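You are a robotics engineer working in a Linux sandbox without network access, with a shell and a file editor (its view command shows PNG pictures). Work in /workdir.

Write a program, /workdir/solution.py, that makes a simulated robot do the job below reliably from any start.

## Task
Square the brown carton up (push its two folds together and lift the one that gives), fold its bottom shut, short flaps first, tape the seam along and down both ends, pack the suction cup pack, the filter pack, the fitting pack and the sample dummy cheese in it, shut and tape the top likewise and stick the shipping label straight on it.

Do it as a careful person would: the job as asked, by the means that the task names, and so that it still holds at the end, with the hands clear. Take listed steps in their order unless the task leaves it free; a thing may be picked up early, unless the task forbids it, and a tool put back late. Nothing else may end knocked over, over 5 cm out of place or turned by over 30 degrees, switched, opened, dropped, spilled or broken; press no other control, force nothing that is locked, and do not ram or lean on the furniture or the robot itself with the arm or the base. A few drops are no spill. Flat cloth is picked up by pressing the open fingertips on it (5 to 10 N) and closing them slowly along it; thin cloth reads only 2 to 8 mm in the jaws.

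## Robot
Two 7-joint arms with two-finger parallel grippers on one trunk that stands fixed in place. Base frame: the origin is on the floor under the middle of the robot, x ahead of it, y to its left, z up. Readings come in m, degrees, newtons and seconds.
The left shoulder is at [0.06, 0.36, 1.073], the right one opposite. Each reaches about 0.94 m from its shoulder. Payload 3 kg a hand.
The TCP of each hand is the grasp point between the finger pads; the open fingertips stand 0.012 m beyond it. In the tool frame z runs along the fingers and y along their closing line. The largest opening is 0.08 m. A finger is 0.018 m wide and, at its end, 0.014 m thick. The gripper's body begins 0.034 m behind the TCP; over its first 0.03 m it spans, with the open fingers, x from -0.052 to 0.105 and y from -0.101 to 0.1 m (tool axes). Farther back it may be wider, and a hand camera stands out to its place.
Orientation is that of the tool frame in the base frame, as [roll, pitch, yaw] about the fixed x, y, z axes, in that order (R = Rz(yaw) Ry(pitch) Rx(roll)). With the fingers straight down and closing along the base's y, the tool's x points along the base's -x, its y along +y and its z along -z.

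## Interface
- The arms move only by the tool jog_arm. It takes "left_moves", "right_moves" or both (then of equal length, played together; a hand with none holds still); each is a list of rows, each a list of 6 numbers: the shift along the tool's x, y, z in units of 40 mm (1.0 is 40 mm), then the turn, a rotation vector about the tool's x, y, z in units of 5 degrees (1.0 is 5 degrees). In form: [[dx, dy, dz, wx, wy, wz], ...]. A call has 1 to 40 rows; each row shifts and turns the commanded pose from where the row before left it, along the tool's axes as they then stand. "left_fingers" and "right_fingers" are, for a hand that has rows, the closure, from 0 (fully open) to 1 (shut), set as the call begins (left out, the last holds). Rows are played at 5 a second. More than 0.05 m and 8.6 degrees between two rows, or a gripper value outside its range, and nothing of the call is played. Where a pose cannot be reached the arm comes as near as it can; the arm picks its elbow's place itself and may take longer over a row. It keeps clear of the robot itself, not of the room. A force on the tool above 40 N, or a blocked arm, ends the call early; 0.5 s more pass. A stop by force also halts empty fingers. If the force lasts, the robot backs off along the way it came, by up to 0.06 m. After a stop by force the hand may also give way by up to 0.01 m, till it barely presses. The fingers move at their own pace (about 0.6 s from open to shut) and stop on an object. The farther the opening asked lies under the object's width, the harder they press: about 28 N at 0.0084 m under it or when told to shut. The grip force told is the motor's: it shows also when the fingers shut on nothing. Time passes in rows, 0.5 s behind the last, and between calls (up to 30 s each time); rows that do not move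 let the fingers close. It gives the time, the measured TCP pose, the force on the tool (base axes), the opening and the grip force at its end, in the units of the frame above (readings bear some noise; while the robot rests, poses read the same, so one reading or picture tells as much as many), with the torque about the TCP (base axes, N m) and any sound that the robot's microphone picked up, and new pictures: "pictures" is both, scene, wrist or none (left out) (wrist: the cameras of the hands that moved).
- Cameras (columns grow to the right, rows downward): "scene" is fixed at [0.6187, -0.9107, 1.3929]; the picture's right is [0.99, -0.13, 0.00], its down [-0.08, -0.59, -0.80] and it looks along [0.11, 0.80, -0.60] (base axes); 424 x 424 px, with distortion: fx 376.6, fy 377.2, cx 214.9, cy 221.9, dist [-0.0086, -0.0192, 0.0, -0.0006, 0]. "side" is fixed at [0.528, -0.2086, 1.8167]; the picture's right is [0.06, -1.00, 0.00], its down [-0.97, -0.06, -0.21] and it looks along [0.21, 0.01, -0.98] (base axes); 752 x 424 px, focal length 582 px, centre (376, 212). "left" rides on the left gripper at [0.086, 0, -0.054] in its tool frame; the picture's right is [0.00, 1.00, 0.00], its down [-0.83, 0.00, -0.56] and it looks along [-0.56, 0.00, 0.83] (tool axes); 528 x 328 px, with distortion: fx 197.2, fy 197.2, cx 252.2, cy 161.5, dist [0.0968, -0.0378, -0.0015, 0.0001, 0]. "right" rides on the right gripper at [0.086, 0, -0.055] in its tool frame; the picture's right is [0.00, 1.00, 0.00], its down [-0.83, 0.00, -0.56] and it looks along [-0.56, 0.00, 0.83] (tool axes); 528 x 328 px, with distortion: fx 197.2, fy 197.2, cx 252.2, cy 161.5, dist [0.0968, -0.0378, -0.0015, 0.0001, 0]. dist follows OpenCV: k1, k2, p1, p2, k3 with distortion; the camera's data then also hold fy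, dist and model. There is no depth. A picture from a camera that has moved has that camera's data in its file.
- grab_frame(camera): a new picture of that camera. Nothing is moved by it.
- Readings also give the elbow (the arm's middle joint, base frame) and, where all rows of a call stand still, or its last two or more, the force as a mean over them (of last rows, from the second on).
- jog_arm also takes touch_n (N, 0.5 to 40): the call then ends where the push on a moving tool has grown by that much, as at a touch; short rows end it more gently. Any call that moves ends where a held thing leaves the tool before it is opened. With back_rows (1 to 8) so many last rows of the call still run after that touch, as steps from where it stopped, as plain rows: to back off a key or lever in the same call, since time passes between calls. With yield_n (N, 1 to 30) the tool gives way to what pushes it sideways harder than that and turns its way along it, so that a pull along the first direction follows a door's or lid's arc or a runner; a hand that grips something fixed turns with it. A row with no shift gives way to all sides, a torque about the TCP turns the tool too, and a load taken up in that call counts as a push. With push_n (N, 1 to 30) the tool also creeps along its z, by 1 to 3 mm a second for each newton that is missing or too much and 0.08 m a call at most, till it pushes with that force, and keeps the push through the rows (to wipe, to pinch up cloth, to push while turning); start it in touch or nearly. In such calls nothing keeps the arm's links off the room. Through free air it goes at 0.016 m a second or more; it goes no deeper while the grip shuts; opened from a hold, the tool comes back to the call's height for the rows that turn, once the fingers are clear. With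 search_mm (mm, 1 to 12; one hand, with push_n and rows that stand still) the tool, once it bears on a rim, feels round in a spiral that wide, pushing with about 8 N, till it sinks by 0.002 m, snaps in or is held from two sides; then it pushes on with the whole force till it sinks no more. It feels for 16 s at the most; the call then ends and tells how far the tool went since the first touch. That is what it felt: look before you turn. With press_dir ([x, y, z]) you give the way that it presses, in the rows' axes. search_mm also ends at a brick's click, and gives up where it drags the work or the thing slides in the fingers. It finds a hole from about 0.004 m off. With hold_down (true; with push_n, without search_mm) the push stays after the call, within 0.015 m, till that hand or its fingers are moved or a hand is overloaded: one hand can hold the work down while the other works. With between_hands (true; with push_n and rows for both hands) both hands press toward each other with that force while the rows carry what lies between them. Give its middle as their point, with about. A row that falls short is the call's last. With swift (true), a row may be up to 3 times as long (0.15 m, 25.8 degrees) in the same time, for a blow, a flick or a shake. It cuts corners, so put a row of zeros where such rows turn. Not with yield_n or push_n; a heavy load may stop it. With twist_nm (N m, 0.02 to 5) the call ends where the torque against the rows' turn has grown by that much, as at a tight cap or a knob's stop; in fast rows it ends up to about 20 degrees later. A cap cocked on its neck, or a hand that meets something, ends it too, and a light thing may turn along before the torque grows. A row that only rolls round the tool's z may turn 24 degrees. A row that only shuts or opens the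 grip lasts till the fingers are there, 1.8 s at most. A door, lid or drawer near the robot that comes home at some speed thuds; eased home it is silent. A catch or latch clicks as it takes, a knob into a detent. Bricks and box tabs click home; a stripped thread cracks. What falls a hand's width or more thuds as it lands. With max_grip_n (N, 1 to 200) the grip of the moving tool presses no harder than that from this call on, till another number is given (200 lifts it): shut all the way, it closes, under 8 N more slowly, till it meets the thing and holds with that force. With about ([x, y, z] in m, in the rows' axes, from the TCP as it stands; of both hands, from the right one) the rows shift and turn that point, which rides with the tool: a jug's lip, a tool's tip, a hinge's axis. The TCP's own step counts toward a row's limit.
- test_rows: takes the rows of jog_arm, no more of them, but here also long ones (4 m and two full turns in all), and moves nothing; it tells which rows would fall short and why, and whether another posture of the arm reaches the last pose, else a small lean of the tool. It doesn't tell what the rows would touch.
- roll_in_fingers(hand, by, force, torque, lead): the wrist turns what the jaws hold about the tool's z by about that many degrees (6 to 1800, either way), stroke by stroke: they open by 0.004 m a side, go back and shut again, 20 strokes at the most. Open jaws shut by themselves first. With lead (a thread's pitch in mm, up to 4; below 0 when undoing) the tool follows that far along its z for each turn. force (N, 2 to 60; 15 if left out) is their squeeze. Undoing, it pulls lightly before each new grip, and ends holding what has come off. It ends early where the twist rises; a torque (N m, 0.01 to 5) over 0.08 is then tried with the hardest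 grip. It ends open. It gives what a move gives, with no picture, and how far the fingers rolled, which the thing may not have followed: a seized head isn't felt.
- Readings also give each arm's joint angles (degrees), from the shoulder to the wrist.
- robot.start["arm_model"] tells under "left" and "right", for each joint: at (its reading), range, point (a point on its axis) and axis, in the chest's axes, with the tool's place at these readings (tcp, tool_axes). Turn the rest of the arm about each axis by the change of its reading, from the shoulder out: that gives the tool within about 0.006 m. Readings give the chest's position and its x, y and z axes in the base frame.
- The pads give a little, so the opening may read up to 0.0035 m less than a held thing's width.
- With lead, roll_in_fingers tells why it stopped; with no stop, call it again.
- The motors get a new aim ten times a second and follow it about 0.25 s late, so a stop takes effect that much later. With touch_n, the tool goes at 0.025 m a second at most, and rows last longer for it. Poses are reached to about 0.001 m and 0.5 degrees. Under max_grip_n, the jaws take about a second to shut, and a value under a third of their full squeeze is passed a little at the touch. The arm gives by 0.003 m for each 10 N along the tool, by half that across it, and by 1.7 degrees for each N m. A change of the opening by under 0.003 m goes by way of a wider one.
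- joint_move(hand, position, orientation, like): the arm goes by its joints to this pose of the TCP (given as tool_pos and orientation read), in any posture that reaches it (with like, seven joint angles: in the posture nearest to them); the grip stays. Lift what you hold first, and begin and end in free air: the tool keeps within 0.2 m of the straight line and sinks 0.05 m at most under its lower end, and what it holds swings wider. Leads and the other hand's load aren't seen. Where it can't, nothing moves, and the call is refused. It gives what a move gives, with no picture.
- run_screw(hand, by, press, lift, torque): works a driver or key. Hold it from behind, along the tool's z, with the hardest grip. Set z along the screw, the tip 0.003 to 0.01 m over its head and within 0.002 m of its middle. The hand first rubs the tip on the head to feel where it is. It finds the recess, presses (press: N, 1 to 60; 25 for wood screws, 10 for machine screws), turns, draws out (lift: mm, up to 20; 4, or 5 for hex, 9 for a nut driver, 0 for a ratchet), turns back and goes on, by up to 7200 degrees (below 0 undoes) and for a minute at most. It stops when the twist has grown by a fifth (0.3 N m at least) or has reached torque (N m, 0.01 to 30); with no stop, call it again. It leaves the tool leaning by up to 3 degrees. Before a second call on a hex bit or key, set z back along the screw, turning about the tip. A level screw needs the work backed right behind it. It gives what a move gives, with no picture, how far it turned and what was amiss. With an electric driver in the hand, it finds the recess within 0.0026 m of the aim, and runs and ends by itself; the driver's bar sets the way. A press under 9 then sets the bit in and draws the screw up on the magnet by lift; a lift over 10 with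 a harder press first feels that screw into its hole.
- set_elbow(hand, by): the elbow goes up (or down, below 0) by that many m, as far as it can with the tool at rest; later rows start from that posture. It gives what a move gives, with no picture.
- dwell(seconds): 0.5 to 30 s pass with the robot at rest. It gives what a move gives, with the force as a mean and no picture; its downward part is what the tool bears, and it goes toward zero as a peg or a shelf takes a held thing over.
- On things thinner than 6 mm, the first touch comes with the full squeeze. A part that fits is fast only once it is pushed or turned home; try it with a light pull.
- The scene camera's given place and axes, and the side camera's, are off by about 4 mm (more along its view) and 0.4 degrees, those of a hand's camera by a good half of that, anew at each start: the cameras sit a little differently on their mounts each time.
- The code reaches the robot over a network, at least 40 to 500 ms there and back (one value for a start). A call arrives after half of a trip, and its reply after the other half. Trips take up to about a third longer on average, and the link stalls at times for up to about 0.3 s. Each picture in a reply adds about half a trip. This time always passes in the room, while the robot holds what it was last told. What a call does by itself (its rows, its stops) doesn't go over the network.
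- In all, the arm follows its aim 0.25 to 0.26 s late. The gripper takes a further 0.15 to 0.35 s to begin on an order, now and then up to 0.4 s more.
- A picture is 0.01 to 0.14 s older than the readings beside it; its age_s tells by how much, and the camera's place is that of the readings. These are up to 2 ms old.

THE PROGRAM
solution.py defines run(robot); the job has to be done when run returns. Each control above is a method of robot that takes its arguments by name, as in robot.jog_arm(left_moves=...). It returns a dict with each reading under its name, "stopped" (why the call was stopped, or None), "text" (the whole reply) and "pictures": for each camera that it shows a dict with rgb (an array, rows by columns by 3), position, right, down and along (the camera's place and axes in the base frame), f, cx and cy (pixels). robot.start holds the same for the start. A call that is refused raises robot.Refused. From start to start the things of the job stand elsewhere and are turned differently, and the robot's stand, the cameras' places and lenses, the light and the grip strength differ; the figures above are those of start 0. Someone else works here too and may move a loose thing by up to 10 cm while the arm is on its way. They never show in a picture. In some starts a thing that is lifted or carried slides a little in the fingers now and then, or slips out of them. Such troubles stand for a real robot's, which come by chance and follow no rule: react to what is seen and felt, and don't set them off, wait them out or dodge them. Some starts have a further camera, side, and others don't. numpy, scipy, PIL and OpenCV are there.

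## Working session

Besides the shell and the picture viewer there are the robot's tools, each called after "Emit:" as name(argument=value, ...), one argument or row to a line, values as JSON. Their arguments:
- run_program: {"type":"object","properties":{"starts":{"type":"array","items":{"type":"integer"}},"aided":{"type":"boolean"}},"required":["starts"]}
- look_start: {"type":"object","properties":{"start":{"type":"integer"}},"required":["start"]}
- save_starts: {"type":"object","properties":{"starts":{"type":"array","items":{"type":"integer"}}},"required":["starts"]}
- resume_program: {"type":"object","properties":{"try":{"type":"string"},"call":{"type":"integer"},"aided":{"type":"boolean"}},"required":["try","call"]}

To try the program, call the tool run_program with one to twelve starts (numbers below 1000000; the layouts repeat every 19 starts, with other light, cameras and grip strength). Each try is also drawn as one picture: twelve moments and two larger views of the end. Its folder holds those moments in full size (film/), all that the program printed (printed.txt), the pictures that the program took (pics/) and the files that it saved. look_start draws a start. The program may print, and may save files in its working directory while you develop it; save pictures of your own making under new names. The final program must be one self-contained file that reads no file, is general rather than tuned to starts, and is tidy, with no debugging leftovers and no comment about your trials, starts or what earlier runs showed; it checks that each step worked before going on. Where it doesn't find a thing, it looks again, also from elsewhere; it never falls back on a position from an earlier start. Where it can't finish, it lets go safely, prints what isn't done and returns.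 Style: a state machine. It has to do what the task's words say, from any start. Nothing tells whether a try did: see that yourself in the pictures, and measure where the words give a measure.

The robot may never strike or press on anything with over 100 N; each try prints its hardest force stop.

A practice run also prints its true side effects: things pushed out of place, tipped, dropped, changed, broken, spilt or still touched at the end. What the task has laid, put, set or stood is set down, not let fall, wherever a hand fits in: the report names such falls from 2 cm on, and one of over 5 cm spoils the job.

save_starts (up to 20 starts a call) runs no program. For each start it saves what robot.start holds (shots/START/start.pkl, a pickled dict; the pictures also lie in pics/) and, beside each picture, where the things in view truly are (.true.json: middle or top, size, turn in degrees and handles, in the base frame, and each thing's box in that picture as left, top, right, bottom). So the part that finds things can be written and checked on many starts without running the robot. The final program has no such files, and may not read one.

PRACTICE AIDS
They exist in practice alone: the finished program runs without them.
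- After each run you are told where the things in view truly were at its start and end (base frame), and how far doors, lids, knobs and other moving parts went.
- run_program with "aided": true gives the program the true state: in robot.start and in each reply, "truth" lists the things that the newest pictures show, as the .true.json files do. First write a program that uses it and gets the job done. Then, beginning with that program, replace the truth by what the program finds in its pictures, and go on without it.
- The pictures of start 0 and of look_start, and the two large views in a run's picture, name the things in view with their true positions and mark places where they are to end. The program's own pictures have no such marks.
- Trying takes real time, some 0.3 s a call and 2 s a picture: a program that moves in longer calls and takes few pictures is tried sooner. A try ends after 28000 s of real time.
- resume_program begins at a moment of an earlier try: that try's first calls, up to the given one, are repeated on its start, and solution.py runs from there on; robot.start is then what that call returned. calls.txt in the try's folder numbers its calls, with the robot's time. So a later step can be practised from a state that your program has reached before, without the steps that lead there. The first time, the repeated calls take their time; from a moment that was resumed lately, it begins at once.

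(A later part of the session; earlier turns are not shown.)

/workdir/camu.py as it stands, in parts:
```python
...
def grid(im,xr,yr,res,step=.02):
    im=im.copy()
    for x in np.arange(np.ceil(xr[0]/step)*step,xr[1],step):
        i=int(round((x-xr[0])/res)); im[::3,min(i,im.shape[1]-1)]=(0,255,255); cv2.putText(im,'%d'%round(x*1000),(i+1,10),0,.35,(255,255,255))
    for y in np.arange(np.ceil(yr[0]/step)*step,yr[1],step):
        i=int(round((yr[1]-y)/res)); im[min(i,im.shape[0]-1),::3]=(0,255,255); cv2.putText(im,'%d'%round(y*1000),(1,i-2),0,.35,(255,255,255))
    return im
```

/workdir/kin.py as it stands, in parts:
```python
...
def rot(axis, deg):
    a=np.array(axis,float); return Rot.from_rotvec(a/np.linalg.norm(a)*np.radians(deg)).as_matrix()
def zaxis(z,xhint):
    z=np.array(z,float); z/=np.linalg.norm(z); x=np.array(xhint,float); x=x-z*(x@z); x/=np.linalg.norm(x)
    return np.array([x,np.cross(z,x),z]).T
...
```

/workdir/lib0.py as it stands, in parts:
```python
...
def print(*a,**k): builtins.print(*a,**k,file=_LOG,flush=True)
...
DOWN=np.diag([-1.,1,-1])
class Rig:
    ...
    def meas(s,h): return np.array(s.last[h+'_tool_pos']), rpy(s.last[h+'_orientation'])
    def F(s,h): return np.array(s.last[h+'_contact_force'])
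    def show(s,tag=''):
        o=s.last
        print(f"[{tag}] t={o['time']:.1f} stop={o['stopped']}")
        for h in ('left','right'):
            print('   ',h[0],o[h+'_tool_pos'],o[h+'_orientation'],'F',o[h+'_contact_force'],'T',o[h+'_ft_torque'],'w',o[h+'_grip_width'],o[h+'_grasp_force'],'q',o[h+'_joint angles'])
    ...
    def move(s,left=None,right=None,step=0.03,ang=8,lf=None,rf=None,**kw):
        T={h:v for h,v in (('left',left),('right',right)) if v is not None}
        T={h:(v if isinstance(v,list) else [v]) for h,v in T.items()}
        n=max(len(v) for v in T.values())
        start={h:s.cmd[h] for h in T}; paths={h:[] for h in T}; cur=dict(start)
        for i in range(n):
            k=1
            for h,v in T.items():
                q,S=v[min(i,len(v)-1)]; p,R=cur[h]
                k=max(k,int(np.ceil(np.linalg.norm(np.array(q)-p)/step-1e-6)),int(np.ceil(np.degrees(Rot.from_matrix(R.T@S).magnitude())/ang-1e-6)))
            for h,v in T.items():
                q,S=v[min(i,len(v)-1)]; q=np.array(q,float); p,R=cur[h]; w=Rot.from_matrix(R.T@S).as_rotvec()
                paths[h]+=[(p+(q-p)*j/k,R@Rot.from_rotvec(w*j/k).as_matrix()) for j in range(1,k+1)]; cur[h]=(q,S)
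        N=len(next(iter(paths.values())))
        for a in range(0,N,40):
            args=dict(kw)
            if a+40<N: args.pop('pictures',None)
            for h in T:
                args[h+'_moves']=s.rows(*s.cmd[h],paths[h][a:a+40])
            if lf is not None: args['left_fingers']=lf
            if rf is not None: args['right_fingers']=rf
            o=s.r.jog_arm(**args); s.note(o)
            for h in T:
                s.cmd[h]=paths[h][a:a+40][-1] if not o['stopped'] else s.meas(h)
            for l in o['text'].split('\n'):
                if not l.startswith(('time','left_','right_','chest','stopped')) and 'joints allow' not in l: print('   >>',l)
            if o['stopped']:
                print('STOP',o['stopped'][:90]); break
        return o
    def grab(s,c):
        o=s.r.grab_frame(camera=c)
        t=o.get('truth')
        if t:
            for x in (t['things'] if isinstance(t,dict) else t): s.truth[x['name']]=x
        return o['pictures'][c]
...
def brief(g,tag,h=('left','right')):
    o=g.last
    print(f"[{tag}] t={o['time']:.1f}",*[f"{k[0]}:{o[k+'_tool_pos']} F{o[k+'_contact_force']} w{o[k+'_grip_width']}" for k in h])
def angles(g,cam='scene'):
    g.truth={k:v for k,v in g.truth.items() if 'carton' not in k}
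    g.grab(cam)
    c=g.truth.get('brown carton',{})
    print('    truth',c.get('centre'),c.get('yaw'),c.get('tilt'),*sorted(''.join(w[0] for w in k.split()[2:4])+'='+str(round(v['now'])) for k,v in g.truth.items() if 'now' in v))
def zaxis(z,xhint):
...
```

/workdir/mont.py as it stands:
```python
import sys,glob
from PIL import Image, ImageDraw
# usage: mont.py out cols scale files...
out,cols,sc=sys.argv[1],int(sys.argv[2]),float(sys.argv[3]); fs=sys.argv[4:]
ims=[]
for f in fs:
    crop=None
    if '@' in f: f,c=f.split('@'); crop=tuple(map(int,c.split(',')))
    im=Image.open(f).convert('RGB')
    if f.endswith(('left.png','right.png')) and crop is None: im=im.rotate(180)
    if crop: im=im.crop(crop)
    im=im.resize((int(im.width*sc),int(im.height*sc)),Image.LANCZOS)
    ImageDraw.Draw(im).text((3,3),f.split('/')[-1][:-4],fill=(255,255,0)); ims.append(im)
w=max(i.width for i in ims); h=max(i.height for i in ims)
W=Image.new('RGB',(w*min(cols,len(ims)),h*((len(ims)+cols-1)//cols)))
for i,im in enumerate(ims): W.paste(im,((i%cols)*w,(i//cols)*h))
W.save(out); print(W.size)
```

View /workdir/v/a.png

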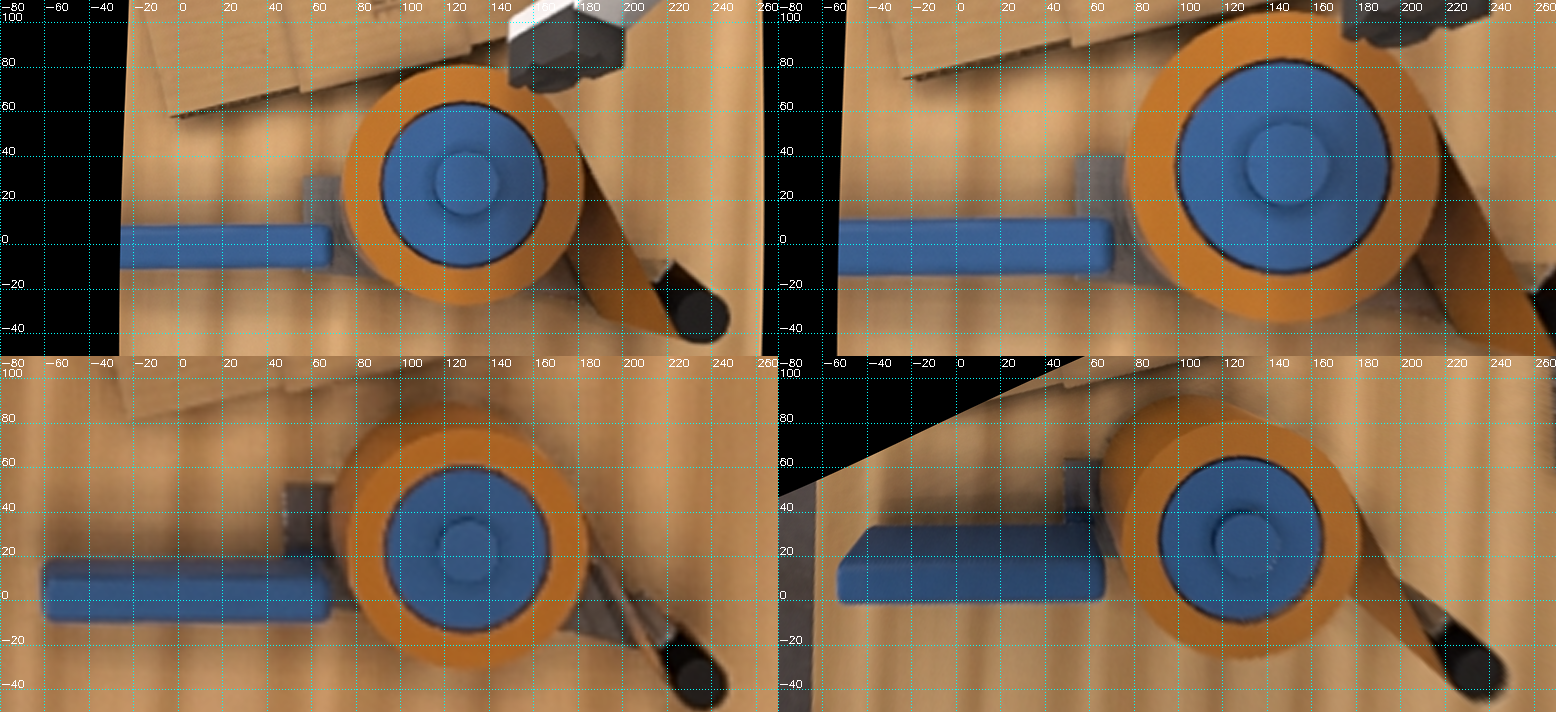

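```bash
cd /workdir
cat > e1.py <<'EOF'
def run(robot):
    g=Rig(robot)
    c=g.truth['brown carton']; u=rot(Z,c['yaw'])@X; v=np.cross(Z,u); c0=np.array(c['centre']); c0[2]=.74
    P=lambda a,b,z: c0+a*u+b*v+z*Z
    def RLf(l): t=np.radians(l); return zaxis(-Z*np.cos(t)+u*np.sin(t),-u)
    def RRf(l): t=np.radians(l); return zaxis(-Z*np.cos(t)-u*np.sin(t),-u)
    RL=RLf(0); RR=RRf(20)
    pl=P(-.105-.014,0,.015); pr=P(.255+.022,0,.017)
    g.move(left=[(pl+.12*Z,RL),(pl+.02*Z,RL),(pl,RL)],right=[(pr+.12*Z,RR),(pr+.02*Z,RR),(pr,RR)],lf=.4,rf=.4); g.show('at')
    pd=list(RR.T@-u)
    g.move(right=[(pr,RR)]*12,push_n=9,press_dir=pd); g.cmd['right']=g.meas('right'); brief(g,'touch')
    pl1,pr1=g.meas('left')[0],g.meas('right')[0]
    A0=pl1+.0095*u; A0[2]=.745; C0=A0+.36*u
    oL=RL.T@(pl1-A0); oR=RR.T@(pr1-C0); print(oL,oR)
    def pose(th,al,lL,lR,pre=0.,shift=0.):
        t,a=np.radians([th,al]); B=A0+(.21+shift)*u
        A=B+.21*(-u*np.cos(a)+Z*np.sin(a)); C=B+.15*(u*np.cos(t-a)+Z*np.sin(t-a))
        d=(C-A)/np.linalg.norm(C-A); A=A+d*pre; C=C-d*pre
        return (A+RLf(lL)@oL,RLf(lL)),(C+RRf(lR)@oR,RRf(lR))
    for k,(th,al,lL,lR) in enumerate([(10,0,0,20),(20,0,0,16),(30,0,0,12),(40,2,3,10),(50,10,10,10),(60,18,16,12),(75,28,22,15),(90,35,28,18),(105,38,34,18),(118,40,40,18),(105,38,34,15),(97,35,30,12),(93,28,28,5),(92,20,28,0)]):
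        l,r=pose(th,al,lL,lR,pre=.0015,shift=.0005*max(0,th-40) if k<10 else .039)
        g.move(left=l,right=r,step=.008,ang=3); brief(g,(th,al)); angles(g)
    l,r=g.cmd['left'],g.cmd['right']
    g.move(left=(l[0]-.02*u+.0*Z,l[1]),right=(r[0]+.01*u,r[1]),step=.004); angles(g)
    g.move(left=(l[0]-.04*u+.15*Z,l[1]),right=(r[0]+.04*u+.1*Z,r[1])); angles(g)
    robot.dwell(seconds=10); angles(g)
EOF
cat lib0.py e1.py > solution.py
```

```text
(no output)
```

Emit:
run_program(
  starts=[2],
  aided=true,
)

```text
start 2: the program ran to its end; ended at 50 s after 36 calls; force stops 0; side effects: none; picture: runs/008_start2/film.png
truly, at the start (base frame, m): brown carton middle [0.665, -0.135, 0.742], turned -91.0 degrees; suction cup pack middle [0.629, 0.198, 0.758], turned 148.0 degrees; brown carton inside top [0.623, -0.134, 0.818], turned -91.0 degrees; filter pack middle [0.646, 0.057, 0.76], turned 95.0 degrees; fitting pack middle [0.74, 0.186, 0.754], turned 160.0 degrees; sample dummy cheese middle [0.776, 0.021, 0.758], turned -95.0 degrees; shipping label middle [0.87, 0.115, 0.815], turned -90.0 degrees; brown carton back bottom flap middle [0.576, -0.283, 0.751], turned to 0.0 degrees (shut 90.0, open 0.0); brown carton right bottom flap middle [0.579, -0.313, 0.744], turned to -0.0 degrees (shut 90.0, open 0.0); brown carton front bottom flap middle [0.579, -0.133, 0.742], turned to 0.0 degrees (shut 90.0, open 0.0); brown carton left bottom flap middle [0.584, -0.103, 0.748], turned to 0.0 degrees (shut 90.0, open 0.0); brown carton back wall middle [0.662, -0.285, 0.751], turned to 178.0 degrees (shut 90.0, open 0.0); brown carton right wall middle [0.662, -0.315, 0.744], turned to 2.0 degrees (shut 90.0, open 0.0); brown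 carton left wall middle [0.666, -0.105, 0.748], turned to 2.0 degrees (shut 90.0, open 0.0); brown carton back top flap middle [0.749, -0.287, 0.751], turned to 0.0 degrees (shut 90.0, open 0.0); brown carton right top flap middle [0.744, -0.317, 0.744], turned to -0.0 degrees (shut 90.0, open 0.0)
truly, at the end (base frame, m): brown carton middle [0.665, -0.166, 0.742], turned -91.0 degrees; suction cup pack middle [0.629, 0.198, 0.758], turned 148.0 degrees; brown carton inside top [0.623, -0.165, 0.818], turned -91.0 degrees; filter pack middle [0.646, 0.057, 0.76], turned 95.0 degrees; fitting pack middle [0.74, 0.186, 0.754], turned 160.0 degrees; sample dummy cheese middle [0.776, 0.021, 0.758], turned -95.0 degrees; shipping label middle [0.87, 0.115, 0.815], turned -90.0 degrees; brown carton left wall middle [0.667, -0.094, 0.811], turned to 62.0 degrees (shut 90.0, open 0.0); brown carton back wall middle [0.664, -0.236, 0.878], turned to 118.0 degrees (shut 90.0, open 0.0); brown carton left top flap middle [0.749, -0.096, 0.811], turned to 0.0 degrees (shut 90.0, open 0.0); brown carton left bottom flap middle [0.584, -0.093, 0.811], turned to 0.0 degrees (shut 90.0, open 0.0); brown carton back bottom flap middle [0.578, -0.235, 0.878], turned to 0.0 degrees (shut 90.0, open 0.0); brown carton back top flap middle [0.751, -0.237, 0.878], turned to 0.0 degrees (shut 90.0, open 0.0); brown carton right wall middle [0.663, -0.308, 0.809], turned to 62.0 degrees (shut 90.0, open 0.0); brown carton right bottom flap middle [0.581, -0.306, 0.809], turned to -0.0 degrees (shut 90.0, open 0.0); brown carton right top flap middle [0.746, -0.309, 0.809], turned to -0.0 degrees (shut 90.0, open 0.0)
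truly, parts that move: brown carton back bottom flap turns from 90 (shut) to 0 (open) degrees: 0 at the start, 0 to 0 on the way, 0 at the end; brown carton right bottom flap turns from 90 (shut) to 0 (open) degrees: -0 at the start, -0 to -0 on the way, -0 at the end; brown carton front bottom flap turns from 90 (shut) to 0 (open) degrees: 0 at the start, 0 to 0.1 on the way, 0.1 at the end; brown carton left bottom flap turns from 90 (shut) to 0 (open) degrees: 0 at the start, 0 to 0 on the way, 0 at the end; brown carton back wall turns from 90 (shut) to 0 (open) degrees: 178 at the start, 57.5 to 178 on the way, 118 at the end; brown carton right wall turns from 90 (shut) to 0 (open) degrees: 2 at the start, 2 to 122.5 on the way, 62 at the end; brown carton left wall turns from 90 (shut) to 0 (open) degrees: 2 at the start, 2 to 122.5 on the way, 62 at the end; brown carton back top flap turns from 90 (shut) to 0 (open) degrees: 0 at the start, 0 to 0 on the way, 0 at the end
```

```bash
cd /workdir; R=$(ls -d runs/* | tail -1); cut -c1-150 $R/log.txt; python3 mont.py v/a.png 4 .9 $(ls $R/pics/*_scene.png | grep -v 000_ | sed -n '6p;10p;14p;17p')
```

```text
[at] t=4.3 stop=None
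    l [0.6673, -0.0153, 0.7548] [180.0, -0.1, 89.0] F [0.0, -0.2, -0.2] T [-0.01, -0.01, 0.01] w 0.048 0.0 q [20.3, 55.9, 14.1, 82.3, -17.0, 44.0, -50
    r [0.6598, -0.412, 0.7579] [-179.9, -19.9, 88.9] F [-0.8, 0.7, -0.1] T [-0.02, 0.04, 0.0] w 0.048 0.1 q [-7.5, 40.5, -0.4, 109.3, 33.9, 37.8, 54.9
[touch] t=7.5 l:[0.6682, -0.0113, 0.7544] F[-0.4, 8.1, 0.8] w0.0484 r:[0.6604, -0.3918, 0.7582] F[-0.8, -9.0, -0.2] w0.048
[ 0.0095  0.     -0.0094] [-0.0059 -0.0012 -0.0162]
[(10, 0)] t=9.1 l:[0.669, -0.009, 0.7544] F[-0.5, 6.2, 0.4] w0.0484 r:[0.6599, -0.388, 0.7845] F[0.6, -7.5, -0.4] w0.0481
    truth [0.667, -0.122, 0.749] -91.0 4 bb=0 bt=0 bw=178 fb=0 ft=0 lb=0 lt=0 lw=2
[(20, 0)] t=11.0 l:[0.6692, -0.007, 0.7544] F[-1.3, 10.0, 2.6] w0.0484 r:[0.6606, -0.3825, 0.8114] F[0.3, -10.9, 1.5] w0.0481
    truth [0.667, -0.12, 0.757] -91.0 8 bb=0 bt=0 bw=178 fb=0 ft=0 lb=0 lt=0 lw=2
[(30, 0)] t=13.0 l:[0.6687, -0.0098, 0.754] F[-0.1, 5.2, -0.1] w0.0484 r:[0.6601, -0.3669, 0.8353] F[-0.2, -4.5, 1.6] w0.0481
    truth [0.666, -0.125, 0.742] -91.0 0 bb=0 bt=0 bw=148 fb=0 ft=0 lb=0 lt=0 lw=32 rb=0
[(40, 2)] t=14.7 l:[0.6695, -0.0098, 0.7604] F[-0.5, 4.0, -2.1] w0.0484 r:[0.6611, -0.3538, 0.8528] F[1.3, -5.5, 1.3] w0.0482
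    truth [0.667, -0.126, 0.745] -91.0 2 bb=0 bt=0 bw=137 fb=0 ft=0 lb=0 lt=0 lw=43 rb=0
[(50, 10)] t=16.8 l:[0.6687, -0.018, 0.7896] F[-0.7, 4.6, -0.4] w0.0484 r:[0.6603, -0.3556, 0.8571] F[-0.1, -4.0, 1.4] w0.0482
    truth [0.666, -0.133, 0.76] -91.0 10 bb=0 bt=0 bw=126 fb=0 ft=0 lb=0 lt=0 lw=54 rb=0
[(60, 18)] t=18.7 l:[0.6686, -0.0292, 0.8172] F[-1.4, 3.5, 0.7] w0.0484 r:[0.6607, -0.3575, 0.86] F[0.4, -3.4, 0.8] w0.0479
    truth [0.666, -0.141, 0.775] -91.0 18 bb=0 bt=0 bw=116 fb=0 ft=0 lb=0 lt=0 lw=64 rb=0
[(75, 28)] t=20.9 l:[0.6675, -0.0512, 0.8491] F[0.3, 2.2, -0.8] w0.0481 r:[0.6605, -0.3556, 0.869] F[-0.7, -3.0, 0.6] w0.0479
    truth [0.666, -0.156, 0.791] -91.0 28 bb=0 bt=0 bw=100 fb=0 ft=0 lb=0 lt=0 lw=80 rb=0
[(90, 35)] t=22.9 l:[0.6685, -0.0726, 0.8702] F[-1.1, 2.5, 0.6] w0.0481 r:[0.6606, -0.3461, 0.8809] F[0.5, -2.2, 0.7] w0.0479
    truth [0.666, -0.171, 0.802] -92.0 35 bb=0 bt=0 bw=85 fb=0 ft=0 lb=0 lt=0 lw=95 rb=0
[(105, 38)] t=24.8 l:[0.6681, -0.0859, 0.8776] F[0.1, 1.8, -0.3] w0.0481 r:[0.661, -0.3269, 0.8957] F[-0.3, -1.8, -0.5] w0.0483
    truth [0.666, -0.183, 0.808] -91.0 38 bb=0 bt=0 bw=70 lb=0 lt=0 lw=110 rb=0 rt=0 rw=110
[(118, 40)] t=26.6 l:[0.6669, -0.0976, 0.8815] F[-0.1, 0.4, -0.8] w0.0481 r:[0.6611, -0.3067, 0.9065] F[2.2, -0.9, 0.6] w0.048
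    truth [0.665, -0.194, 0.812] -91.0 38 bb=0 bt=0 bw=58 lb=0 lt=0 lw=122 rb=0 rt=0 rw=122
[(105, 38)] t=28.6 l:[0.6664, -0.0931, 0.877] F[0.6, 0.5, 0.0] w0.0481 r:[0.6607, -0.3336, 0.8973] F[-0.2, -0.9, -0.5] w0.048
    truth [0.665, -0.19, 0.807] -91.0 38 bb=0 bt=0 bw=70 lb=0 lt=0 lw=110 rb=0 rt=0 rw=110
[(97, 35)] t=30.1 l:[0.6667, -0.0871, 0.8696] F[-0.6, 0.8, -1.1] w0.0481 r:[0.6609, -0.3439, 0.8927] F[0.4, -1.5, -0.6] w0.048
    truth [0.665, -0.187, 0.802] -91.0 35 bb=0 bt=0 bw=77 lb=0 lt=0 lw=103 rb=0 rt=0 rw=103
[(93, 28)] t=32.1 l:[0.6674, -0.0733, 0.8479] F[-0.3, 0.8, -0.6] w0.0481 r:[0.661, -0.3348, 0.8965] F[1.1, -0.4, -0.5] w0.048
    truth [0.665, -0.18, 0.791] -91.0 28 bb=0 bt=0 bw=81 lb=0 lt=0 lw=99 rb=0 rt=0 rw=99
[(92, 20)] t=34.0 l:[0.6678, -0.0612, 0.821] F[-0.4, -0.7, -1.1] w0.0481 r:[0.6612, -0.3177, 0.9048] F[-0.2, -0.4, -0.2] w0.048
    truth [0.666, -0.174, 0.777] -91.0 20 bb=0 bt=0 bw=83 lb=0 lt=0 lw=97 rb=0 rt=0 rw=97
    truth [0.665, -0.166, 0.742] -91.0 0 bb=0 bt=0 bw=118 lb=0 lt=0 lw=62 rb=0 rt=0 rw=62
    truth [0.665, -0.166, 0.742] -91.0 0 bb=0 bt=0 bw=118 lb=0 lt=0 lw=62 rb=0 rt=0 rw=62
    truth [0.665, -0.166, 0.742] -91.0 0 bb=0 bt=0 bw=118 lb=0 lt=0 lw=62 rb=0 rt=0 rw=62
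(1524, 381)
```

View /workdir/v/a.png

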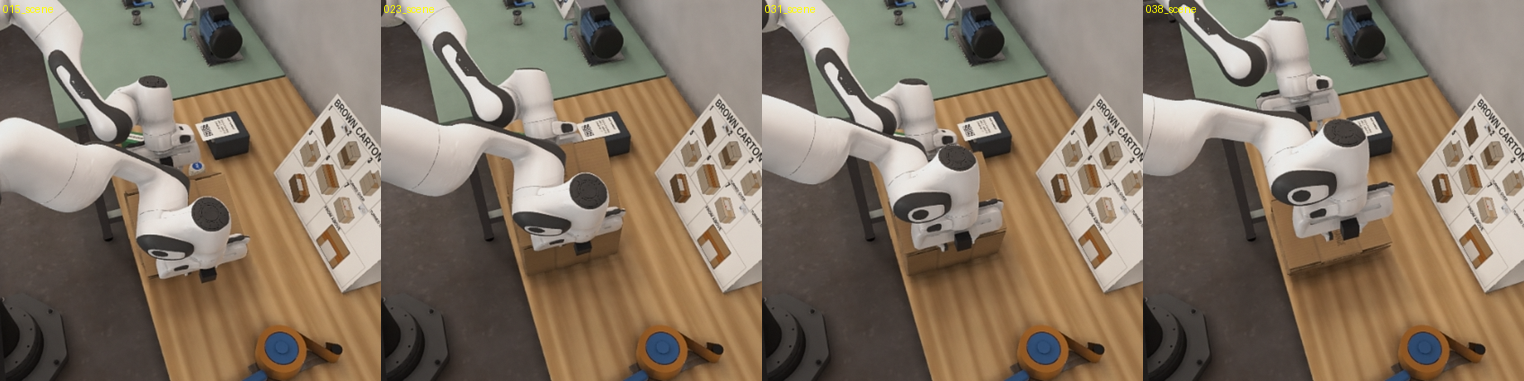

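```bash
cd /workdir; cp e1.py exp_square.py
cat > e1.py <<'EOF'
def run(robot):
    g=Rig(robot); angles(g)
    c=g.truth['brown carton']; u=rot(Z,c['yaw'])@X; v=np.cross(Z,u)
    f=np.array(g.truth['brown carton back bottom flap']['centre'])
    p=f-.015*v-.03*u
    Rh=zaxis(v,-u)
    g.move(right=(np.array([.5,-.5,1.05]),DOWN),left=(np.array([.52,-.1,1.02]),zaxis(-Z,-u)),lf=.3)
    g.move(left=[(p-.07*v+.03*Z,Rh),(p-.05*v,Rh),(p,Rh)]); g.show('at')
    g.move(left=[(p,Rh)]*5,lf=1); brief(g,'grip')
    g.move(left=(p+.04*Z,Rh),step=.01); brief(g,'lift'); angles(g)
    top=np.array([.68,-.2,.74+.244-.022+.04])
    g.move(left=[(np.array([.6,-.2,1.0]),rot(Y,45)@Rh),(top,rot(Y,90)@Rh)],step=.015,ang=4); g.show('up'); angles(g)
    g.move(left=(top-.05*Z,rot(Y,90)@Rh),step=.004,touch_n=2); brief(g,'down'); angles(g)
    p,R=g.cmd['left']
    g.move(left=[(p,R)]*5,lf=.5); 
    g.move(left=[(p+.06*Z,R),(np.array([.55,.1,1.1]),DOWN)]); angles(g,'side')
    for k,t in g.truth.items():
        if 'carton' in k: print(k[13:],t.get('centre'),t.get('pivot'),t.get('handles'),t.get('top'))
EOF
cat lib0.py e1.py > solution.py
```

```text
(no output)
```

Emit:
resume_program(
  try="008_start2",
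  call=34,
  aided=true,
)

```text
start 2: the program ran to its end; ended at 65 s after 13 calls; force stops 0; side effects: none; picture: runs/009_start2/film.png
truly, at the start (base frame, m): brown carton middle [0.665, -0.135, 0.742], turned -91.0 degrees; suction cup pack middle [0.629, 0.198, 0.758], turned 148.0 degrees; brown carton inside top [0.623, -0.134, 0.818], turned -91.0 degrees; filter pack middle [0.646, 0.057, 0.76], turned 95.0 degrees; fitting pack middle [0.74, 0.186, 0.754], turned 160.0 degrees; sample dummy cheese middle [0.776, 0.021, 0.758], turned -95.0 degrees; shipping label middle [0.87, 0.115, 0.815], turned -90.0 degrees; brown carton back bottom flap middle [0.576, -0.283, 0.751], turned to 0.0 degrees (shut 90.0, open 0.0); brown carton right bottom flap middle [0.579, -0.313, 0.744], turned to -0.0 degrees (shut 90.0, open 0.0); brown carton front bottom flap middle [0.579, -0.133, 0.742], turned to 0.0 degrees (shut 90.0, open 0.0); brown carton left bottom flap middle [0.584, -0.103, 0.748], turned to 0.0 degrees (shut 90.0, open 0.0); brown carton back wall middle [0.662, -0.285, 0.751], turned to 178.0 degrees (shut 90.0, open 0.0); brown carton right wall middle [0.662, -0.315, 0.744], turned to 2.0 degrees (shut 90.0, open 0.0); brown carton left wall middle [0.666, -0.105, 0.748], turned to 2.0 degrees (shut 90.0, open 0.0); brown carton back top flap middle [0.749, -0.287, 0.751], turned to 0.0 degrees (shut 90.0, open 0.0); brown carton right top flap middle [0.744, -0.317, 0.744], turned to -0.0 degrees (shut 90.0, open 0.0)
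truly, at the end (base frame, m): brown carton middle [0.569, -0.156, 0.864], turned -90.0 degrees; suction cup pack middle [0.629, 0.198, 0.758], turned 148.0 degrees; brown carton inside top [0.646, -0.157, 0.906], turned -90.0 degrees; filter pack middle [0.646, 0.057, 0.76], turned 95.0 degrees; fitting pack middle [0.74, 0.186, 0.754], turned 160.0 degrees; sample dummy cheese middle [0.776, 0.021, 0.758], turned -95.0 degrees; shipping label middle [0.87, 0.115, 0.815], turned -90.0 degrees; brown carton back bottom flap middle [0.704, -0.228, 0.95], turned to 1.4 degrees (shut 90.0, open 0.0); brown carton front bottom flap middle [0.569, -0.156, 0.95], turned to 0.1 degrees (shut 90.0, open 0.0); brown carton right bottom flap middle [0.635, -0.299, 0.946], turned to -0.0 degrees (shut 90.0, open 0.0); brown carton left bottom flap middle [0.639, -0.085, 0.946], turned to 0.0 degrees (shut 90.0, open 0.0); brown carton back wall middle [0.705, -0.228, 0.864], turned to 118.2 degrees (shut 90.0, open 0.0); brown carton right wall middle [0.635, -0.299, 0.864], turned to 61.8 degrees (shut 90.0, open 0.0); brown carton left wall middle [0.639, -0.085, 0.864], turned to 61.8 degrees (shut 90.0, open 0.0); brown carton back top flap middle [0.704, -0.228, 0.778], turned to 0.3 degrees (shut 90.0, open 0.0); brown carton right top flap middle [0.635, -0.299, 0.782], turned to -0.0 degrees (shut 90.0, open 0.0)
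truly, parts that move: brown carton back bottom flap turns from 90 (shut) to 0 (open) degrees: 0 at the start, -2.4 to 1.6 on the way, 1.4 at the end; brown carton right bottom flap turns from 90 (shut) to 0 (open) degrees: -0 at the start, -0 to -0 on the way, -0 at the end; brown carton front bottom flap turns from 90 (shut) to 0 (open) degrees: 0 at the start, 0 to 0.1 on the way, 0.1 at the end; brown carton left bottom flap turns from 90 (shut) to 0 (open) degrees: 0 at the start, 0 to 0 on the way, 0 at the end; brown carton back wall turns from 90 (shut) to 0 (open) degrees: 178 at the start, 57.6 to 178 on the way, 118.2 at the end; brown carton right wall turns from 90 (shut) to 0 (open) degrees: 2 at the start, 2 to 122.4 on the way, 61.8 at the end; brown carton left wall turns from 90 (shut) to 0 (open) degrees: 2 at the start, 2 to 122.4 on the way, 61.8 at the end; brown carton back top flap turns from 90 (shut) to 0 (open) degrees: 0 at the start, 0 to 0.3 on the way, 0.3 at the end
```

```bash
cd /workdir; R=$(ls -d runs/* | tail -1); echo $R; cut -c1-170 $R/log.txt; tail -1 $R/calls.txt; python3 mont.py v/a.png 4 .9 $(ls $R/pics/*_scene.png | tail -3) $(ls $R/pics/*_side.png | tail -1)@200,0,624,424
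```

```text
runs/009_start2
    truth [0.666, -0.164, 0.742] -91.0 0 bb=0 bt=0 bw=117 lb=0 lt=0 lw=63 rb=0 rt=0 rw=63
[at] t=47.0 stop=None
    l [0.5639, -0.2016, 0.8783] [90.1, 0.0, 89.1] F [0.3, -0.3, 0.4] T [0.01, -0.01, -0.02] w 0.0561 0.1 q [56.1, 50.3, 4.5, 93.3, -118.3, 74.1, 56.6]
    r [0.4996, -0.4983, 1.0491] [-179.9, 0.2, -179.8] F [0.6, -0.4, 0.3] T [0.01, 0.02, -0.01] w 0.048 0.1 q [4.6, -14.5, -21.2, 137.0, -6.3, 56.4, -12.7]
[grip] t=49.3 l:[0.5635, -0.2012, 0.8786] F[-0.2, -0.4, 0.1] w0.0032 r:[0.4997, -0.4983, 1.049] F[0.3, 0.2, -0.1] w0.048
[lift] t=50.9 l:[0.5635, -0.2007, 0.9208] F[-0.2, 0.0, -0.7] w0.0032 r:[0.4998, -0.4983, 1.049] F[-0.7, 1.1, -0.3] w0.048
    truth [0.662, -0.176, 0.777] -91.0 1 bb=1 bt=0 bw=113 fb=0 lb=0 lt=0 lw=67 rb=0 rw=67
   >> left hand out of reach, approached as far as the arm can: row 22 (row 22: the arm is stretched; short by 0.003 m and 2.0 degrees)
[up] t=56.8 stop=None
    l [0.6641, -0.1989, 1.0017] [170.5, 1.2, 90.2] F [0.0, -0.3, 0.0] T [-0.03, -0.02, 0.01] w 0.0032 28.2 q [34.8, 66.2, 31.9, 29.7, -35.5, 81.1, -39.1]
    r [0.4997, -0.4983, 1.0491] [-179.9, 0.2, -179.8] F [-0.4, -0.7, 0.3] T [0.03, 0.02, 0.02] w 0.048 0.2 q [4.6, -14.5, -21.2, 137.0, -6.3, 56.5, -12.8]
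    truth [0.55, -0.161, 0.873] -90.0 78 bb=-2 bt=0 bw=119 fb=0 lb=0 lw=61 rb=0 rt=0 rw=61
STOP stopped in row 8 (left hand): the force on the tool changed by as much as was asked; the c
[down] t=59.7 l:[0.6668, -0.1978, 0.9812] F[1.0, -0.8, 1.2] w0.0032 r:[0.4997, -0.4984, 1.049] F[0.8, 0.3, 0.0] w0.048
    truth [0.546, -0.157, 0.863] -90.0 83 bb=2 bt=0 bw=118 fb=0 lb=0 lw=62 rb=0 rt=0 rw=62
   >> left hand out of reach, approached as far as the arm can: row 2 (row 2: the arm is stretched; short by 0.029 m and 0.0 degrees)
    truth [0.569, -0.156, 0.864] -90.0 90 bb=1 bt=0 bw=118 fb=0 lb=0 lw=62 rb=0 rt=0 rw=62
 [0.569, -0.156, 0.864] None None None
inside None None None [0.646, -0.157, 0.906]
back bottom flap [0.704, -0.228, 0.95] [0.705, -0.228, 0.912] [[0.703, -0.262, 0.98]] None
front bottom flap [0.569, -0.156, 0.95] [0.569, -0.156, 0.912] [[0.569, -0.122, 0.98]] None
right bottom flap [0.635, -0.299, 0.946] [0.635, -0.299, 0.908] [[0.614, -0.287, 0.976]] None
left bottom flap [0.639, -0.085, 0.946] [0.639, -0.085, 0.908] [[0.66, -0.097, 0.976]] None
back wall [0.705, -0.228, 0.864] [0.702, -0.333, 0.864] None None
right wall [0.635, -0.299, 0.864] [0.57, -0.261, 0.864] None None
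left wall [0.639, -0.085, 0.864] [0.704, -0.123, 0.864] None None
back top flap [0.704, -0.228, 0.778] [0.705, -0.228, 0.816] [[0.704, -0.228, 0.748]] None
right top flap [0.635, -0.299, 0.782] [0.635, -0.299, 0.82] [[0.635, -0.299, 0.752]] None
47 64.3 s grab_frame
(1524, 381)
```

View /workdir/v/a.png

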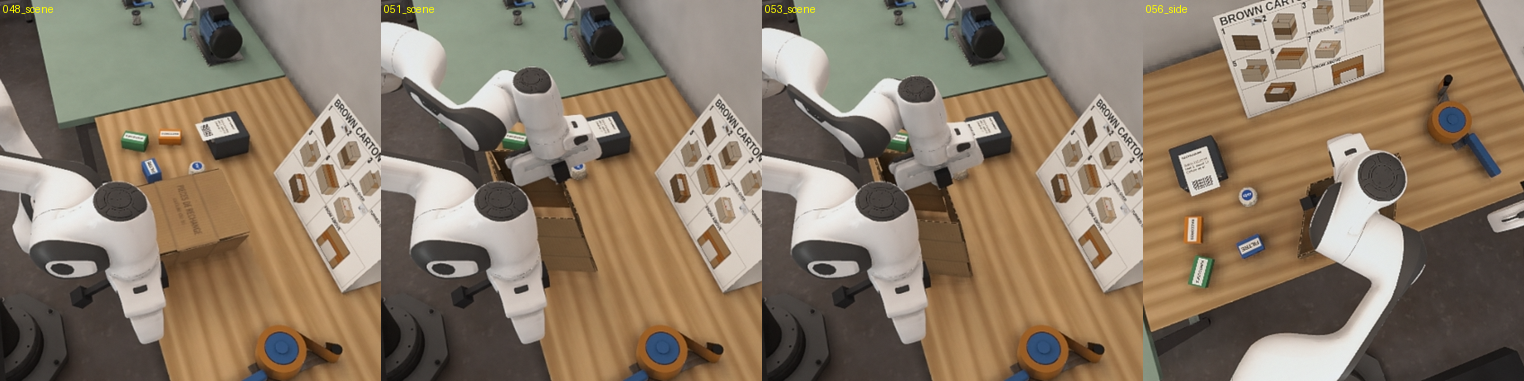

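```bash
cd /workdir
python3 - <<'EOF'
s=open('/workdir/lib0.py').read()
s=s.replace("""            for h in T:
                s.cmd[h]=paths[h][a:a+40][-1] if not o['stopped'] else s.meas(h)""","""            short='out of reach' in o['text']
            for h in T:
                s.cmd[h]=paths[h][a:a+40][-1] if not (o['stopped'] or short or 'push_n' in kw) else s.meas(h)""")
s=s.replace("            if o['stopped']:\n                print('STOP',o['stopped'][:90]); break","            if o['stopped']: print('STOP',o['stopped'][:90])\n            if o['stopped'] or short: break")
open('/workdir/lib0.py','w').write(s)
EOF
cat > e1.py <<'EOF'
def run(robot):
    g=Rig(robot); angles(g)
    c=g.truth['brown carton']; u=rot(Z,c['yaw'])@X; v=np.cross(Z,u)
    f=np.array(g.truth['brown carton back bottom flap']['centre'])
    p=f-.021*v-.07*u
    Rh=rot(Z,-22)@zaxis(v,-u)
    g.move(right=(np.array([.5,-.5,1.05]),DOWN),left=(np.array([.52,-.1,1.02]),zaxis(-Z,-u)),lf=.3)
    g.move(left=[(p-.07*v+.03*Z,Rh),(p-.05*v,Rh),(p,Rh)]); 
    g.move(left=[(p,Rh)]*5,lf=1); brief(g,'grip')
    g.move(left=(p+.04*Z,Rh),step=.01)
    top=np.array([.72,-.19,.74+.248-.017+.02]); R=rot(Y,90)@rot(Z,-90-c['yaw'])@Rh
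    g.move(left=[(np.array([.62,-.19,.97]),rot(Y,45)@Rh),(top,R)],step=.015,ang=4); g.show('up'); angles(g)
    g.move(left=(top-.019*Z,R),step=.004); brief(g,'down'); angles(g)
    f=np.array(g.truth['brown carton front bottom flap']['centre']); th0=g.truth['brown carton left wall']['now']
    q=f+[0,-.075,.021]; RR=rot(X,15)@zaxis(-Z,-Y)
    g.move(right=[(q+[0,-.1,.08],RR),(q+.05*Z,RR),(q,RR)],rf=.4); g.show('r')
    g.move(right=[(q,RR)]*5,rf=1); brief(g,'grip'); angles(g)
    pl=g.cmd['left'][0]+.006*Z; q=q+.006*Z
    def at(th,n=8):
        d=.153*np.array([np.sin(np.radians(th))-np.sin(np.radians(th0)),-np.cos(np.radians(th))+np.cos(np.radians(th0)),0])
        l=(pl+.3*d*[0,1,0],R); r=(q-d*[1,.7,0],RR)
        g.move(left=[l]*n,right=[r]*n,step=.01)
        t=np.array([np.cos(np.radians(th)),np.sin(np.radians(th)),0])
        print(th,'tau %.3f'%(.153*(g.F('right')-g.F('left'))@t/2),g.F('right'),end=''); angles(g)
    for th in (62,66,75,90,105,120,110,100,90,80,70,90,110,120): at(th)
    robot.dwell(seconds=30); at(120)
    for th in (110,100,90,80,70,90,110,130,150,135,120,105,90,80): at(th)
EOF
cat lib0.py e1.py > solution.py
```

```text
(no output)
```

Emit:
resume_program(
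  try="008_start2",
  call=34,
  aided=true,
)

```text
start 2: the program crashed; ended at 40 s after 1 calls; force stops 0; side effects: none; picture: runs/010_start2/film.png
truly, at the start (base frame, m): brown carton middle [0.665, -0.135, 0.742], turned -91.0 degrees; suction cup pack middle [0.629, 0.198, 0.758], turned 148.0 degrees; brown carton inside top [0.623, -0.134, 0.818], turned -91.0 degrees; filter pack middle [0.646, 0.057, 0.76], turned 95.0 degrees; fitting pack middle [0.74, 0.186, 0.754], turned 160.0 degrees; sample dummy cheese middle [0.776, 0.021, 0.758], turned -95.0 degrees; shipping label middle [0.87, 0.115, 0.815], turned -90.0 degrees; brown carton back bottom flap middle [0.576, -0.283, 0.751], turned to 0.0 degrees (shut 90.0, open 0.0); brown carton right bottom flap middle [0.579, -0.313, 0.744], turned to -0.0 degrees (shut 90.0, open 0.0); brown carton front bottom flap middle [0.579, -0.133, 0.742], turned to 0.0 degrees (shut 90.0, open 0.0); brown carton left bottom flap middle [0.584, -0.103, 0.748], turned to 0.0 degrees (shut 90.0, open 0.0); brown carton back wall middle [0.662, -0.285, 0.751], turned to 178.0 degrees (shut 90.0, open 0.0); brown carton right wall middle [0.662, -0.315, 0.744], turned to 2.0 degrees (shut 90.0, open 0.0); brown carton left wall middle [0.666, -0.105, 0.748], turned to 2.0 degrees (shut 90.0, open 0.0); brown carton back top flap middle [0.749, -0.287, 0.751], turned to 0.0 degrees (shut 90.0, open 0.0); brown carton right top flap middle [0.744, -0.317, 0.744], turned to -0.0 degrees (shut 90.0, open 0.0)
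truly, at the end (base frame, m): filter pack middle [0.646, 0.057, 0.76], turned 95.0 degrees; sample dummy cheese middle [0.776, 0.021, 0.758], turned -95.0 degrees; shipping label middle [0.87, 0.115, 0.815], turned -90.0 degrees; brown carton left wall middle [0.667, -0.092, 0.811], turned to 62.6 degrees (shut 90.0, open 0.0); brown carton back wall middle [0.665, -0.233, 0.879], turned to 117.4 degrees (shut 90.0, open 0.0); brown carton left top flap middle [0.749, -0.093, 0.811], turned to 0.0 degrees (shut 90.0, open 0.0); brown carton left bottom flap middle [0.584, -0.091, 0.811], turned to 0.0 degrees (shut 90.0, open 0.0); brown carton back bottom flap middle [0.578, -0.232, 0.879], turned to 0.1 degrees (shut 90.0, open 0.0); brown carton back top flap middle [0.751, -0.235, 0.879], turned to 0.1 degrees (shut 90.0, open 0.0); brown carton right wall middle [0.663, -0.305, 0.809], turned to 62.6 degrees (shut 90.0, open 0.0); brown carton right bottom flap middle [0.581, -0.304, 0.809], turned to -0.0 degrees (shut 90.0, open 0.0); brown carton right top flap middle [0.746, -0.307, 0.809], turned to -0.0 degrees (shut 90.0, open 0.0); brown carton front top flap middle [0.752, -0.166, 0.742], turned to -0.0 degrees (shut 90.0, open 0.0); brown carton front bottom flap middle [0.579, -0.163, 0.742], turned to -0.0 degrees (shut 90.0, open 0.0); label feeder middle [0.896, 0.115, 0.777], turned -90.0 degrees; blue tape gun middle [0.744, -0.586, 0.769], turned 10.0 degrees
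truly, parts that move: brown carton back bottom flap turns from 90 (shut) to 0 (open) degrees: 0 at the start, 0 to 0.1 on the way, 0.1 at the end; brown carton right bottom flap turns from 90 (shut) to 0 (open) degrees: -0 at the start, -0 to -0 on the way, -0 at the end; brown carton front bottom flap turns from 90 (shut) to 0 (open) degrees: 0 at the start, 0 to 0 on the way, -0 at the end; brown carton left bottom flap turns from 90 (shut) to 0 (open) degrees: 0 at the start, 0 to 0 on the way, 0 at the end; brown carton back wall turns from 90 (shut) to 0 (open) degrees: 178 at the start, 117.4 to 178 on the way, 117.4 at the end; brown carton right wall turns from 90 (shut) to 0 (open) degrees: 2 at the start, 2 to 62.6 on the way, 62.6 at the end; brown carton left wall turns from 90 (shut) to 0 (open) degrees: 2 at the start, 2 to 62.6 on the way, 62.6 at the end; brown carton back top flap turns from 90 (shut) to 0 (open) degrees: 0 at the start, 0 to 0.1 on the way, 0.1 at the end
Traceback (most recent call last):
  File "solution.py", line 89, in run
    c=g.truth['brown carton']; u=rot(Z,c['yaw'])@X; v=np.cross(Z,u)
      ~~~~~~~^^^^^^^^^^^^^^^^
KeyError: 'brown carton'
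```

```bash
cd /workdir; R=$(ls -d runs/* | tail -1); echo $R; cut -c1-170 $R/log.txt | sed -E 's/truth \[[^]]*\]//; s/ (bt|ft|lt|rt|bw|rw|lb|rb)=[-0-9]+//g'; tail -1 $R/calls.txt; python3 mont.py v/a.png 3 .9 $(ls $R/pics/*_scene.png | tail -21 | sed -n '1p;16p;21p')
```

```text
runs/010_start2
    truth None None None bb=0 fb=0 lw=63
35 39.4 s grab_frame
(381, 381)
```

View /workdir/v/a.png

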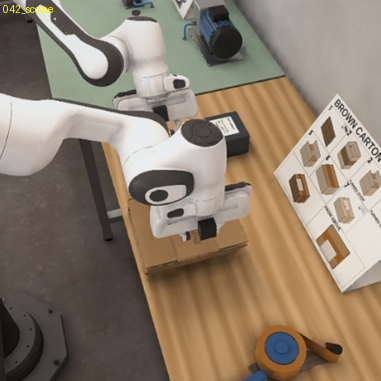

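```bash
cd /workdir; python3 - <<'EOF'
s=open('/workdir/lib0.py').read()
s=s.replace("""    g.truth={k:v for k,v in g.truth.items() if 'carton' not in k}
    g.grab(cam)
    c=g.truth.get('brown carton',{})""","""    old=g.truth; g.truth={}
    g.grab(cam); new=g.truth; g.truth={**old,**new}
    c=new.get('brown carton',{})""").replace("for k,v in g.truth.items() if 'now' in v))","for k,v in new.items() if 'now' in v))")
open('/workdir/lib0.py','w').write(s)
s=open('/workdir/e1.py').read()
s=s.replace("c=g.truth['brown carton'];","c={'yaw':-91.};")
open('/workdir/e1.py','w').write(s)
EOF
cat lib0.py e1.py > solution.py
```

```text
(no output)
```

Emit:
resume_program(
  try="008_start2",
  call=34,
  aided=true,
)

```text
start 2: the program ran to its end; ended at 185 s after 71 calls; force stops 0; side effects: sp carton back bottom is still touched; sp carton front bottom is still touched; picture: runs/011_start2/film.png
truly, at the start (base frame, m): brown carton middle [0.665, -0.135, 0.742], turned -91.0 degrees; suction cup pack middle [0.629, 0.198, 0.758], turned 148.0 degrees; brown carton inside top [0.623, -0.134, 0.818], turned -91.0 degrees; filter pack middle [0.646, 0.057, 0.76], turned 95.0 degrees; fitting pack middle [0.74, 0.186, 0.754], turned 160.0 degrees; sample dummy cheese middle [0.776, 0.021, 0.758], turned -95.0 degrees; shipping label middle [0.87, 0.115, 0.815], turned -90.0 degrees; brown carton back bottom flap middle [0.576, -0.283, 0.751], turned to 0.0 degrees (shut 90.0, open 0.0); brown carton right bottom flap middle [0.579, -0.313, 0.744], turned to -0.0 degrees (shut 90.0, open 0.0); brown carton front bottom flap middle [0.579, -0.133, 0.742], turned to 0.0 degrees (shut 90.0, open 0.0); brown carton left bottom flap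 middle [0.584, -0.103, 0.748], turned to 0.0 degrees (shut 90.0, open 0.0); brown carton back wall middle [0.662, -0.285, 0.751], turned to 178.0 degrees (shut 90.0, open 0.0); brown carton right wall middle [0.662, -0.315, 0.744], turned to 2.0 degrees (shut 90.0, open 0.0); brown carton left wall middle [0.666, -0.105, 0.748], turned to 2.0 degrees (shut 90.0, open 0.0); brown carton back top flap middle [0.749, -0.287, 0.751], turned to 0.0 degrees (shut 90.0, open 0.0); brown carton right top flap middle [0.744, -0.317, 0.744], turned to -0.0 degrees (shut 90.0, open 0.0)
truly, at the end (base frame, m): brown carton middle [0.565, -0.213, 0.876], turned -90.0 degrees; suction cup pack middle [0.629, 0.198, 0.758], turned 148.0 degrees; brown carton inside top [0.64, -0.215, 0.922], turned -90.0 degrees; filter pack middle [0.646, 0.057, 0.76], turned 95.0 degrees; sample dummy cheese middle [0.776, 0.021, 0.758], turned -95.0 degrees; shipping label middle [0.87, 0.115, 0.815], turned -90.0 degrees; brown carton back bottom flap middle [0.714, -0.243, 0.969], turned to -2.9 degrees (shut 90.0, open 0.0); brown carton front bottom flap middle [0.563, -0.217, 0.962], turned to 2.4 degrees (shut 90.0, open 0.0); brown carton right bottom flap middle [0.636, -0.337, 0.956], turned to -1.5 degrees (shut 90.0, open 0.0); brown carton left bottom flap middle [0.638, -0.122, 0.967], turned to -1.5 degrees (shut 90.0, open 0.0); brown carton back wall middle [0.717, -0.239, 0.882], turned to 99.8 degrees (shut 90.0, open 0.0); brown carton right wall middle [0.641, -0.332, 0.874], turned to 80.2 degrees (shut 90.0, open 0.0); brown carton left wall middle [0.642, -0.119, 0.884], turned to 80.2 degrees (shut 90.0, open 0.0); brown carton back top flap middle [0.721, -0.235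, 0.796], turned to 0.0 degrees (shut 90.0, open 0.0); brown carton right top flap middle [0.645, -0.329, 0.792], turned to 0.0 degrees (shut 90.0, open 0.0); brown carton front top flap middle [0.571, -0.209, 0.79], turned to 1.2 degrees (shut 90.0, open 0.0)
truly, parts that move: brown carton back bottom flap turns from 90 (shut) to 0 (open) degrees: 0 at the start, -4.3 to 0.9 on the way, -2.9 at the end; brown carton right bottom flap turns from 90 (shut) to 0 (open) degrees: -0 at the start, -3.8 to -0 on the way, -1.5 at the end; brown carton front bottom flap turns from 90 (shut) to 0 (open) degrees: 0 at the start, -0.5 to 3.9 on the way, 2.4 at the end; brown carton left bottom flap turns from 90 (shut) to 0 (open) degrees: 0 at the start, -1.8 to 0 on the way, -1.5 at the end; brown carton back wall turns from 90 (shut) to 0 (open) degrees: 178 at the start, 45 to 178 on the way, 99.8 at the end; brown carton right wall turns from 90 (shut) to 0 (open) degrees: 2 at the start, 2 to 135 on the way, 80.2 at the end; brown carton left wall turns from 90 (shut) to 0 (open) degrees: 2 at the start, 2 to 135 on the way, 80.2 at the end; brown carton back top flap turns from 90 (shut) to 0 (open) degrees: 0 at the start, 0 to 0.1 on the way, 0 at the end
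```

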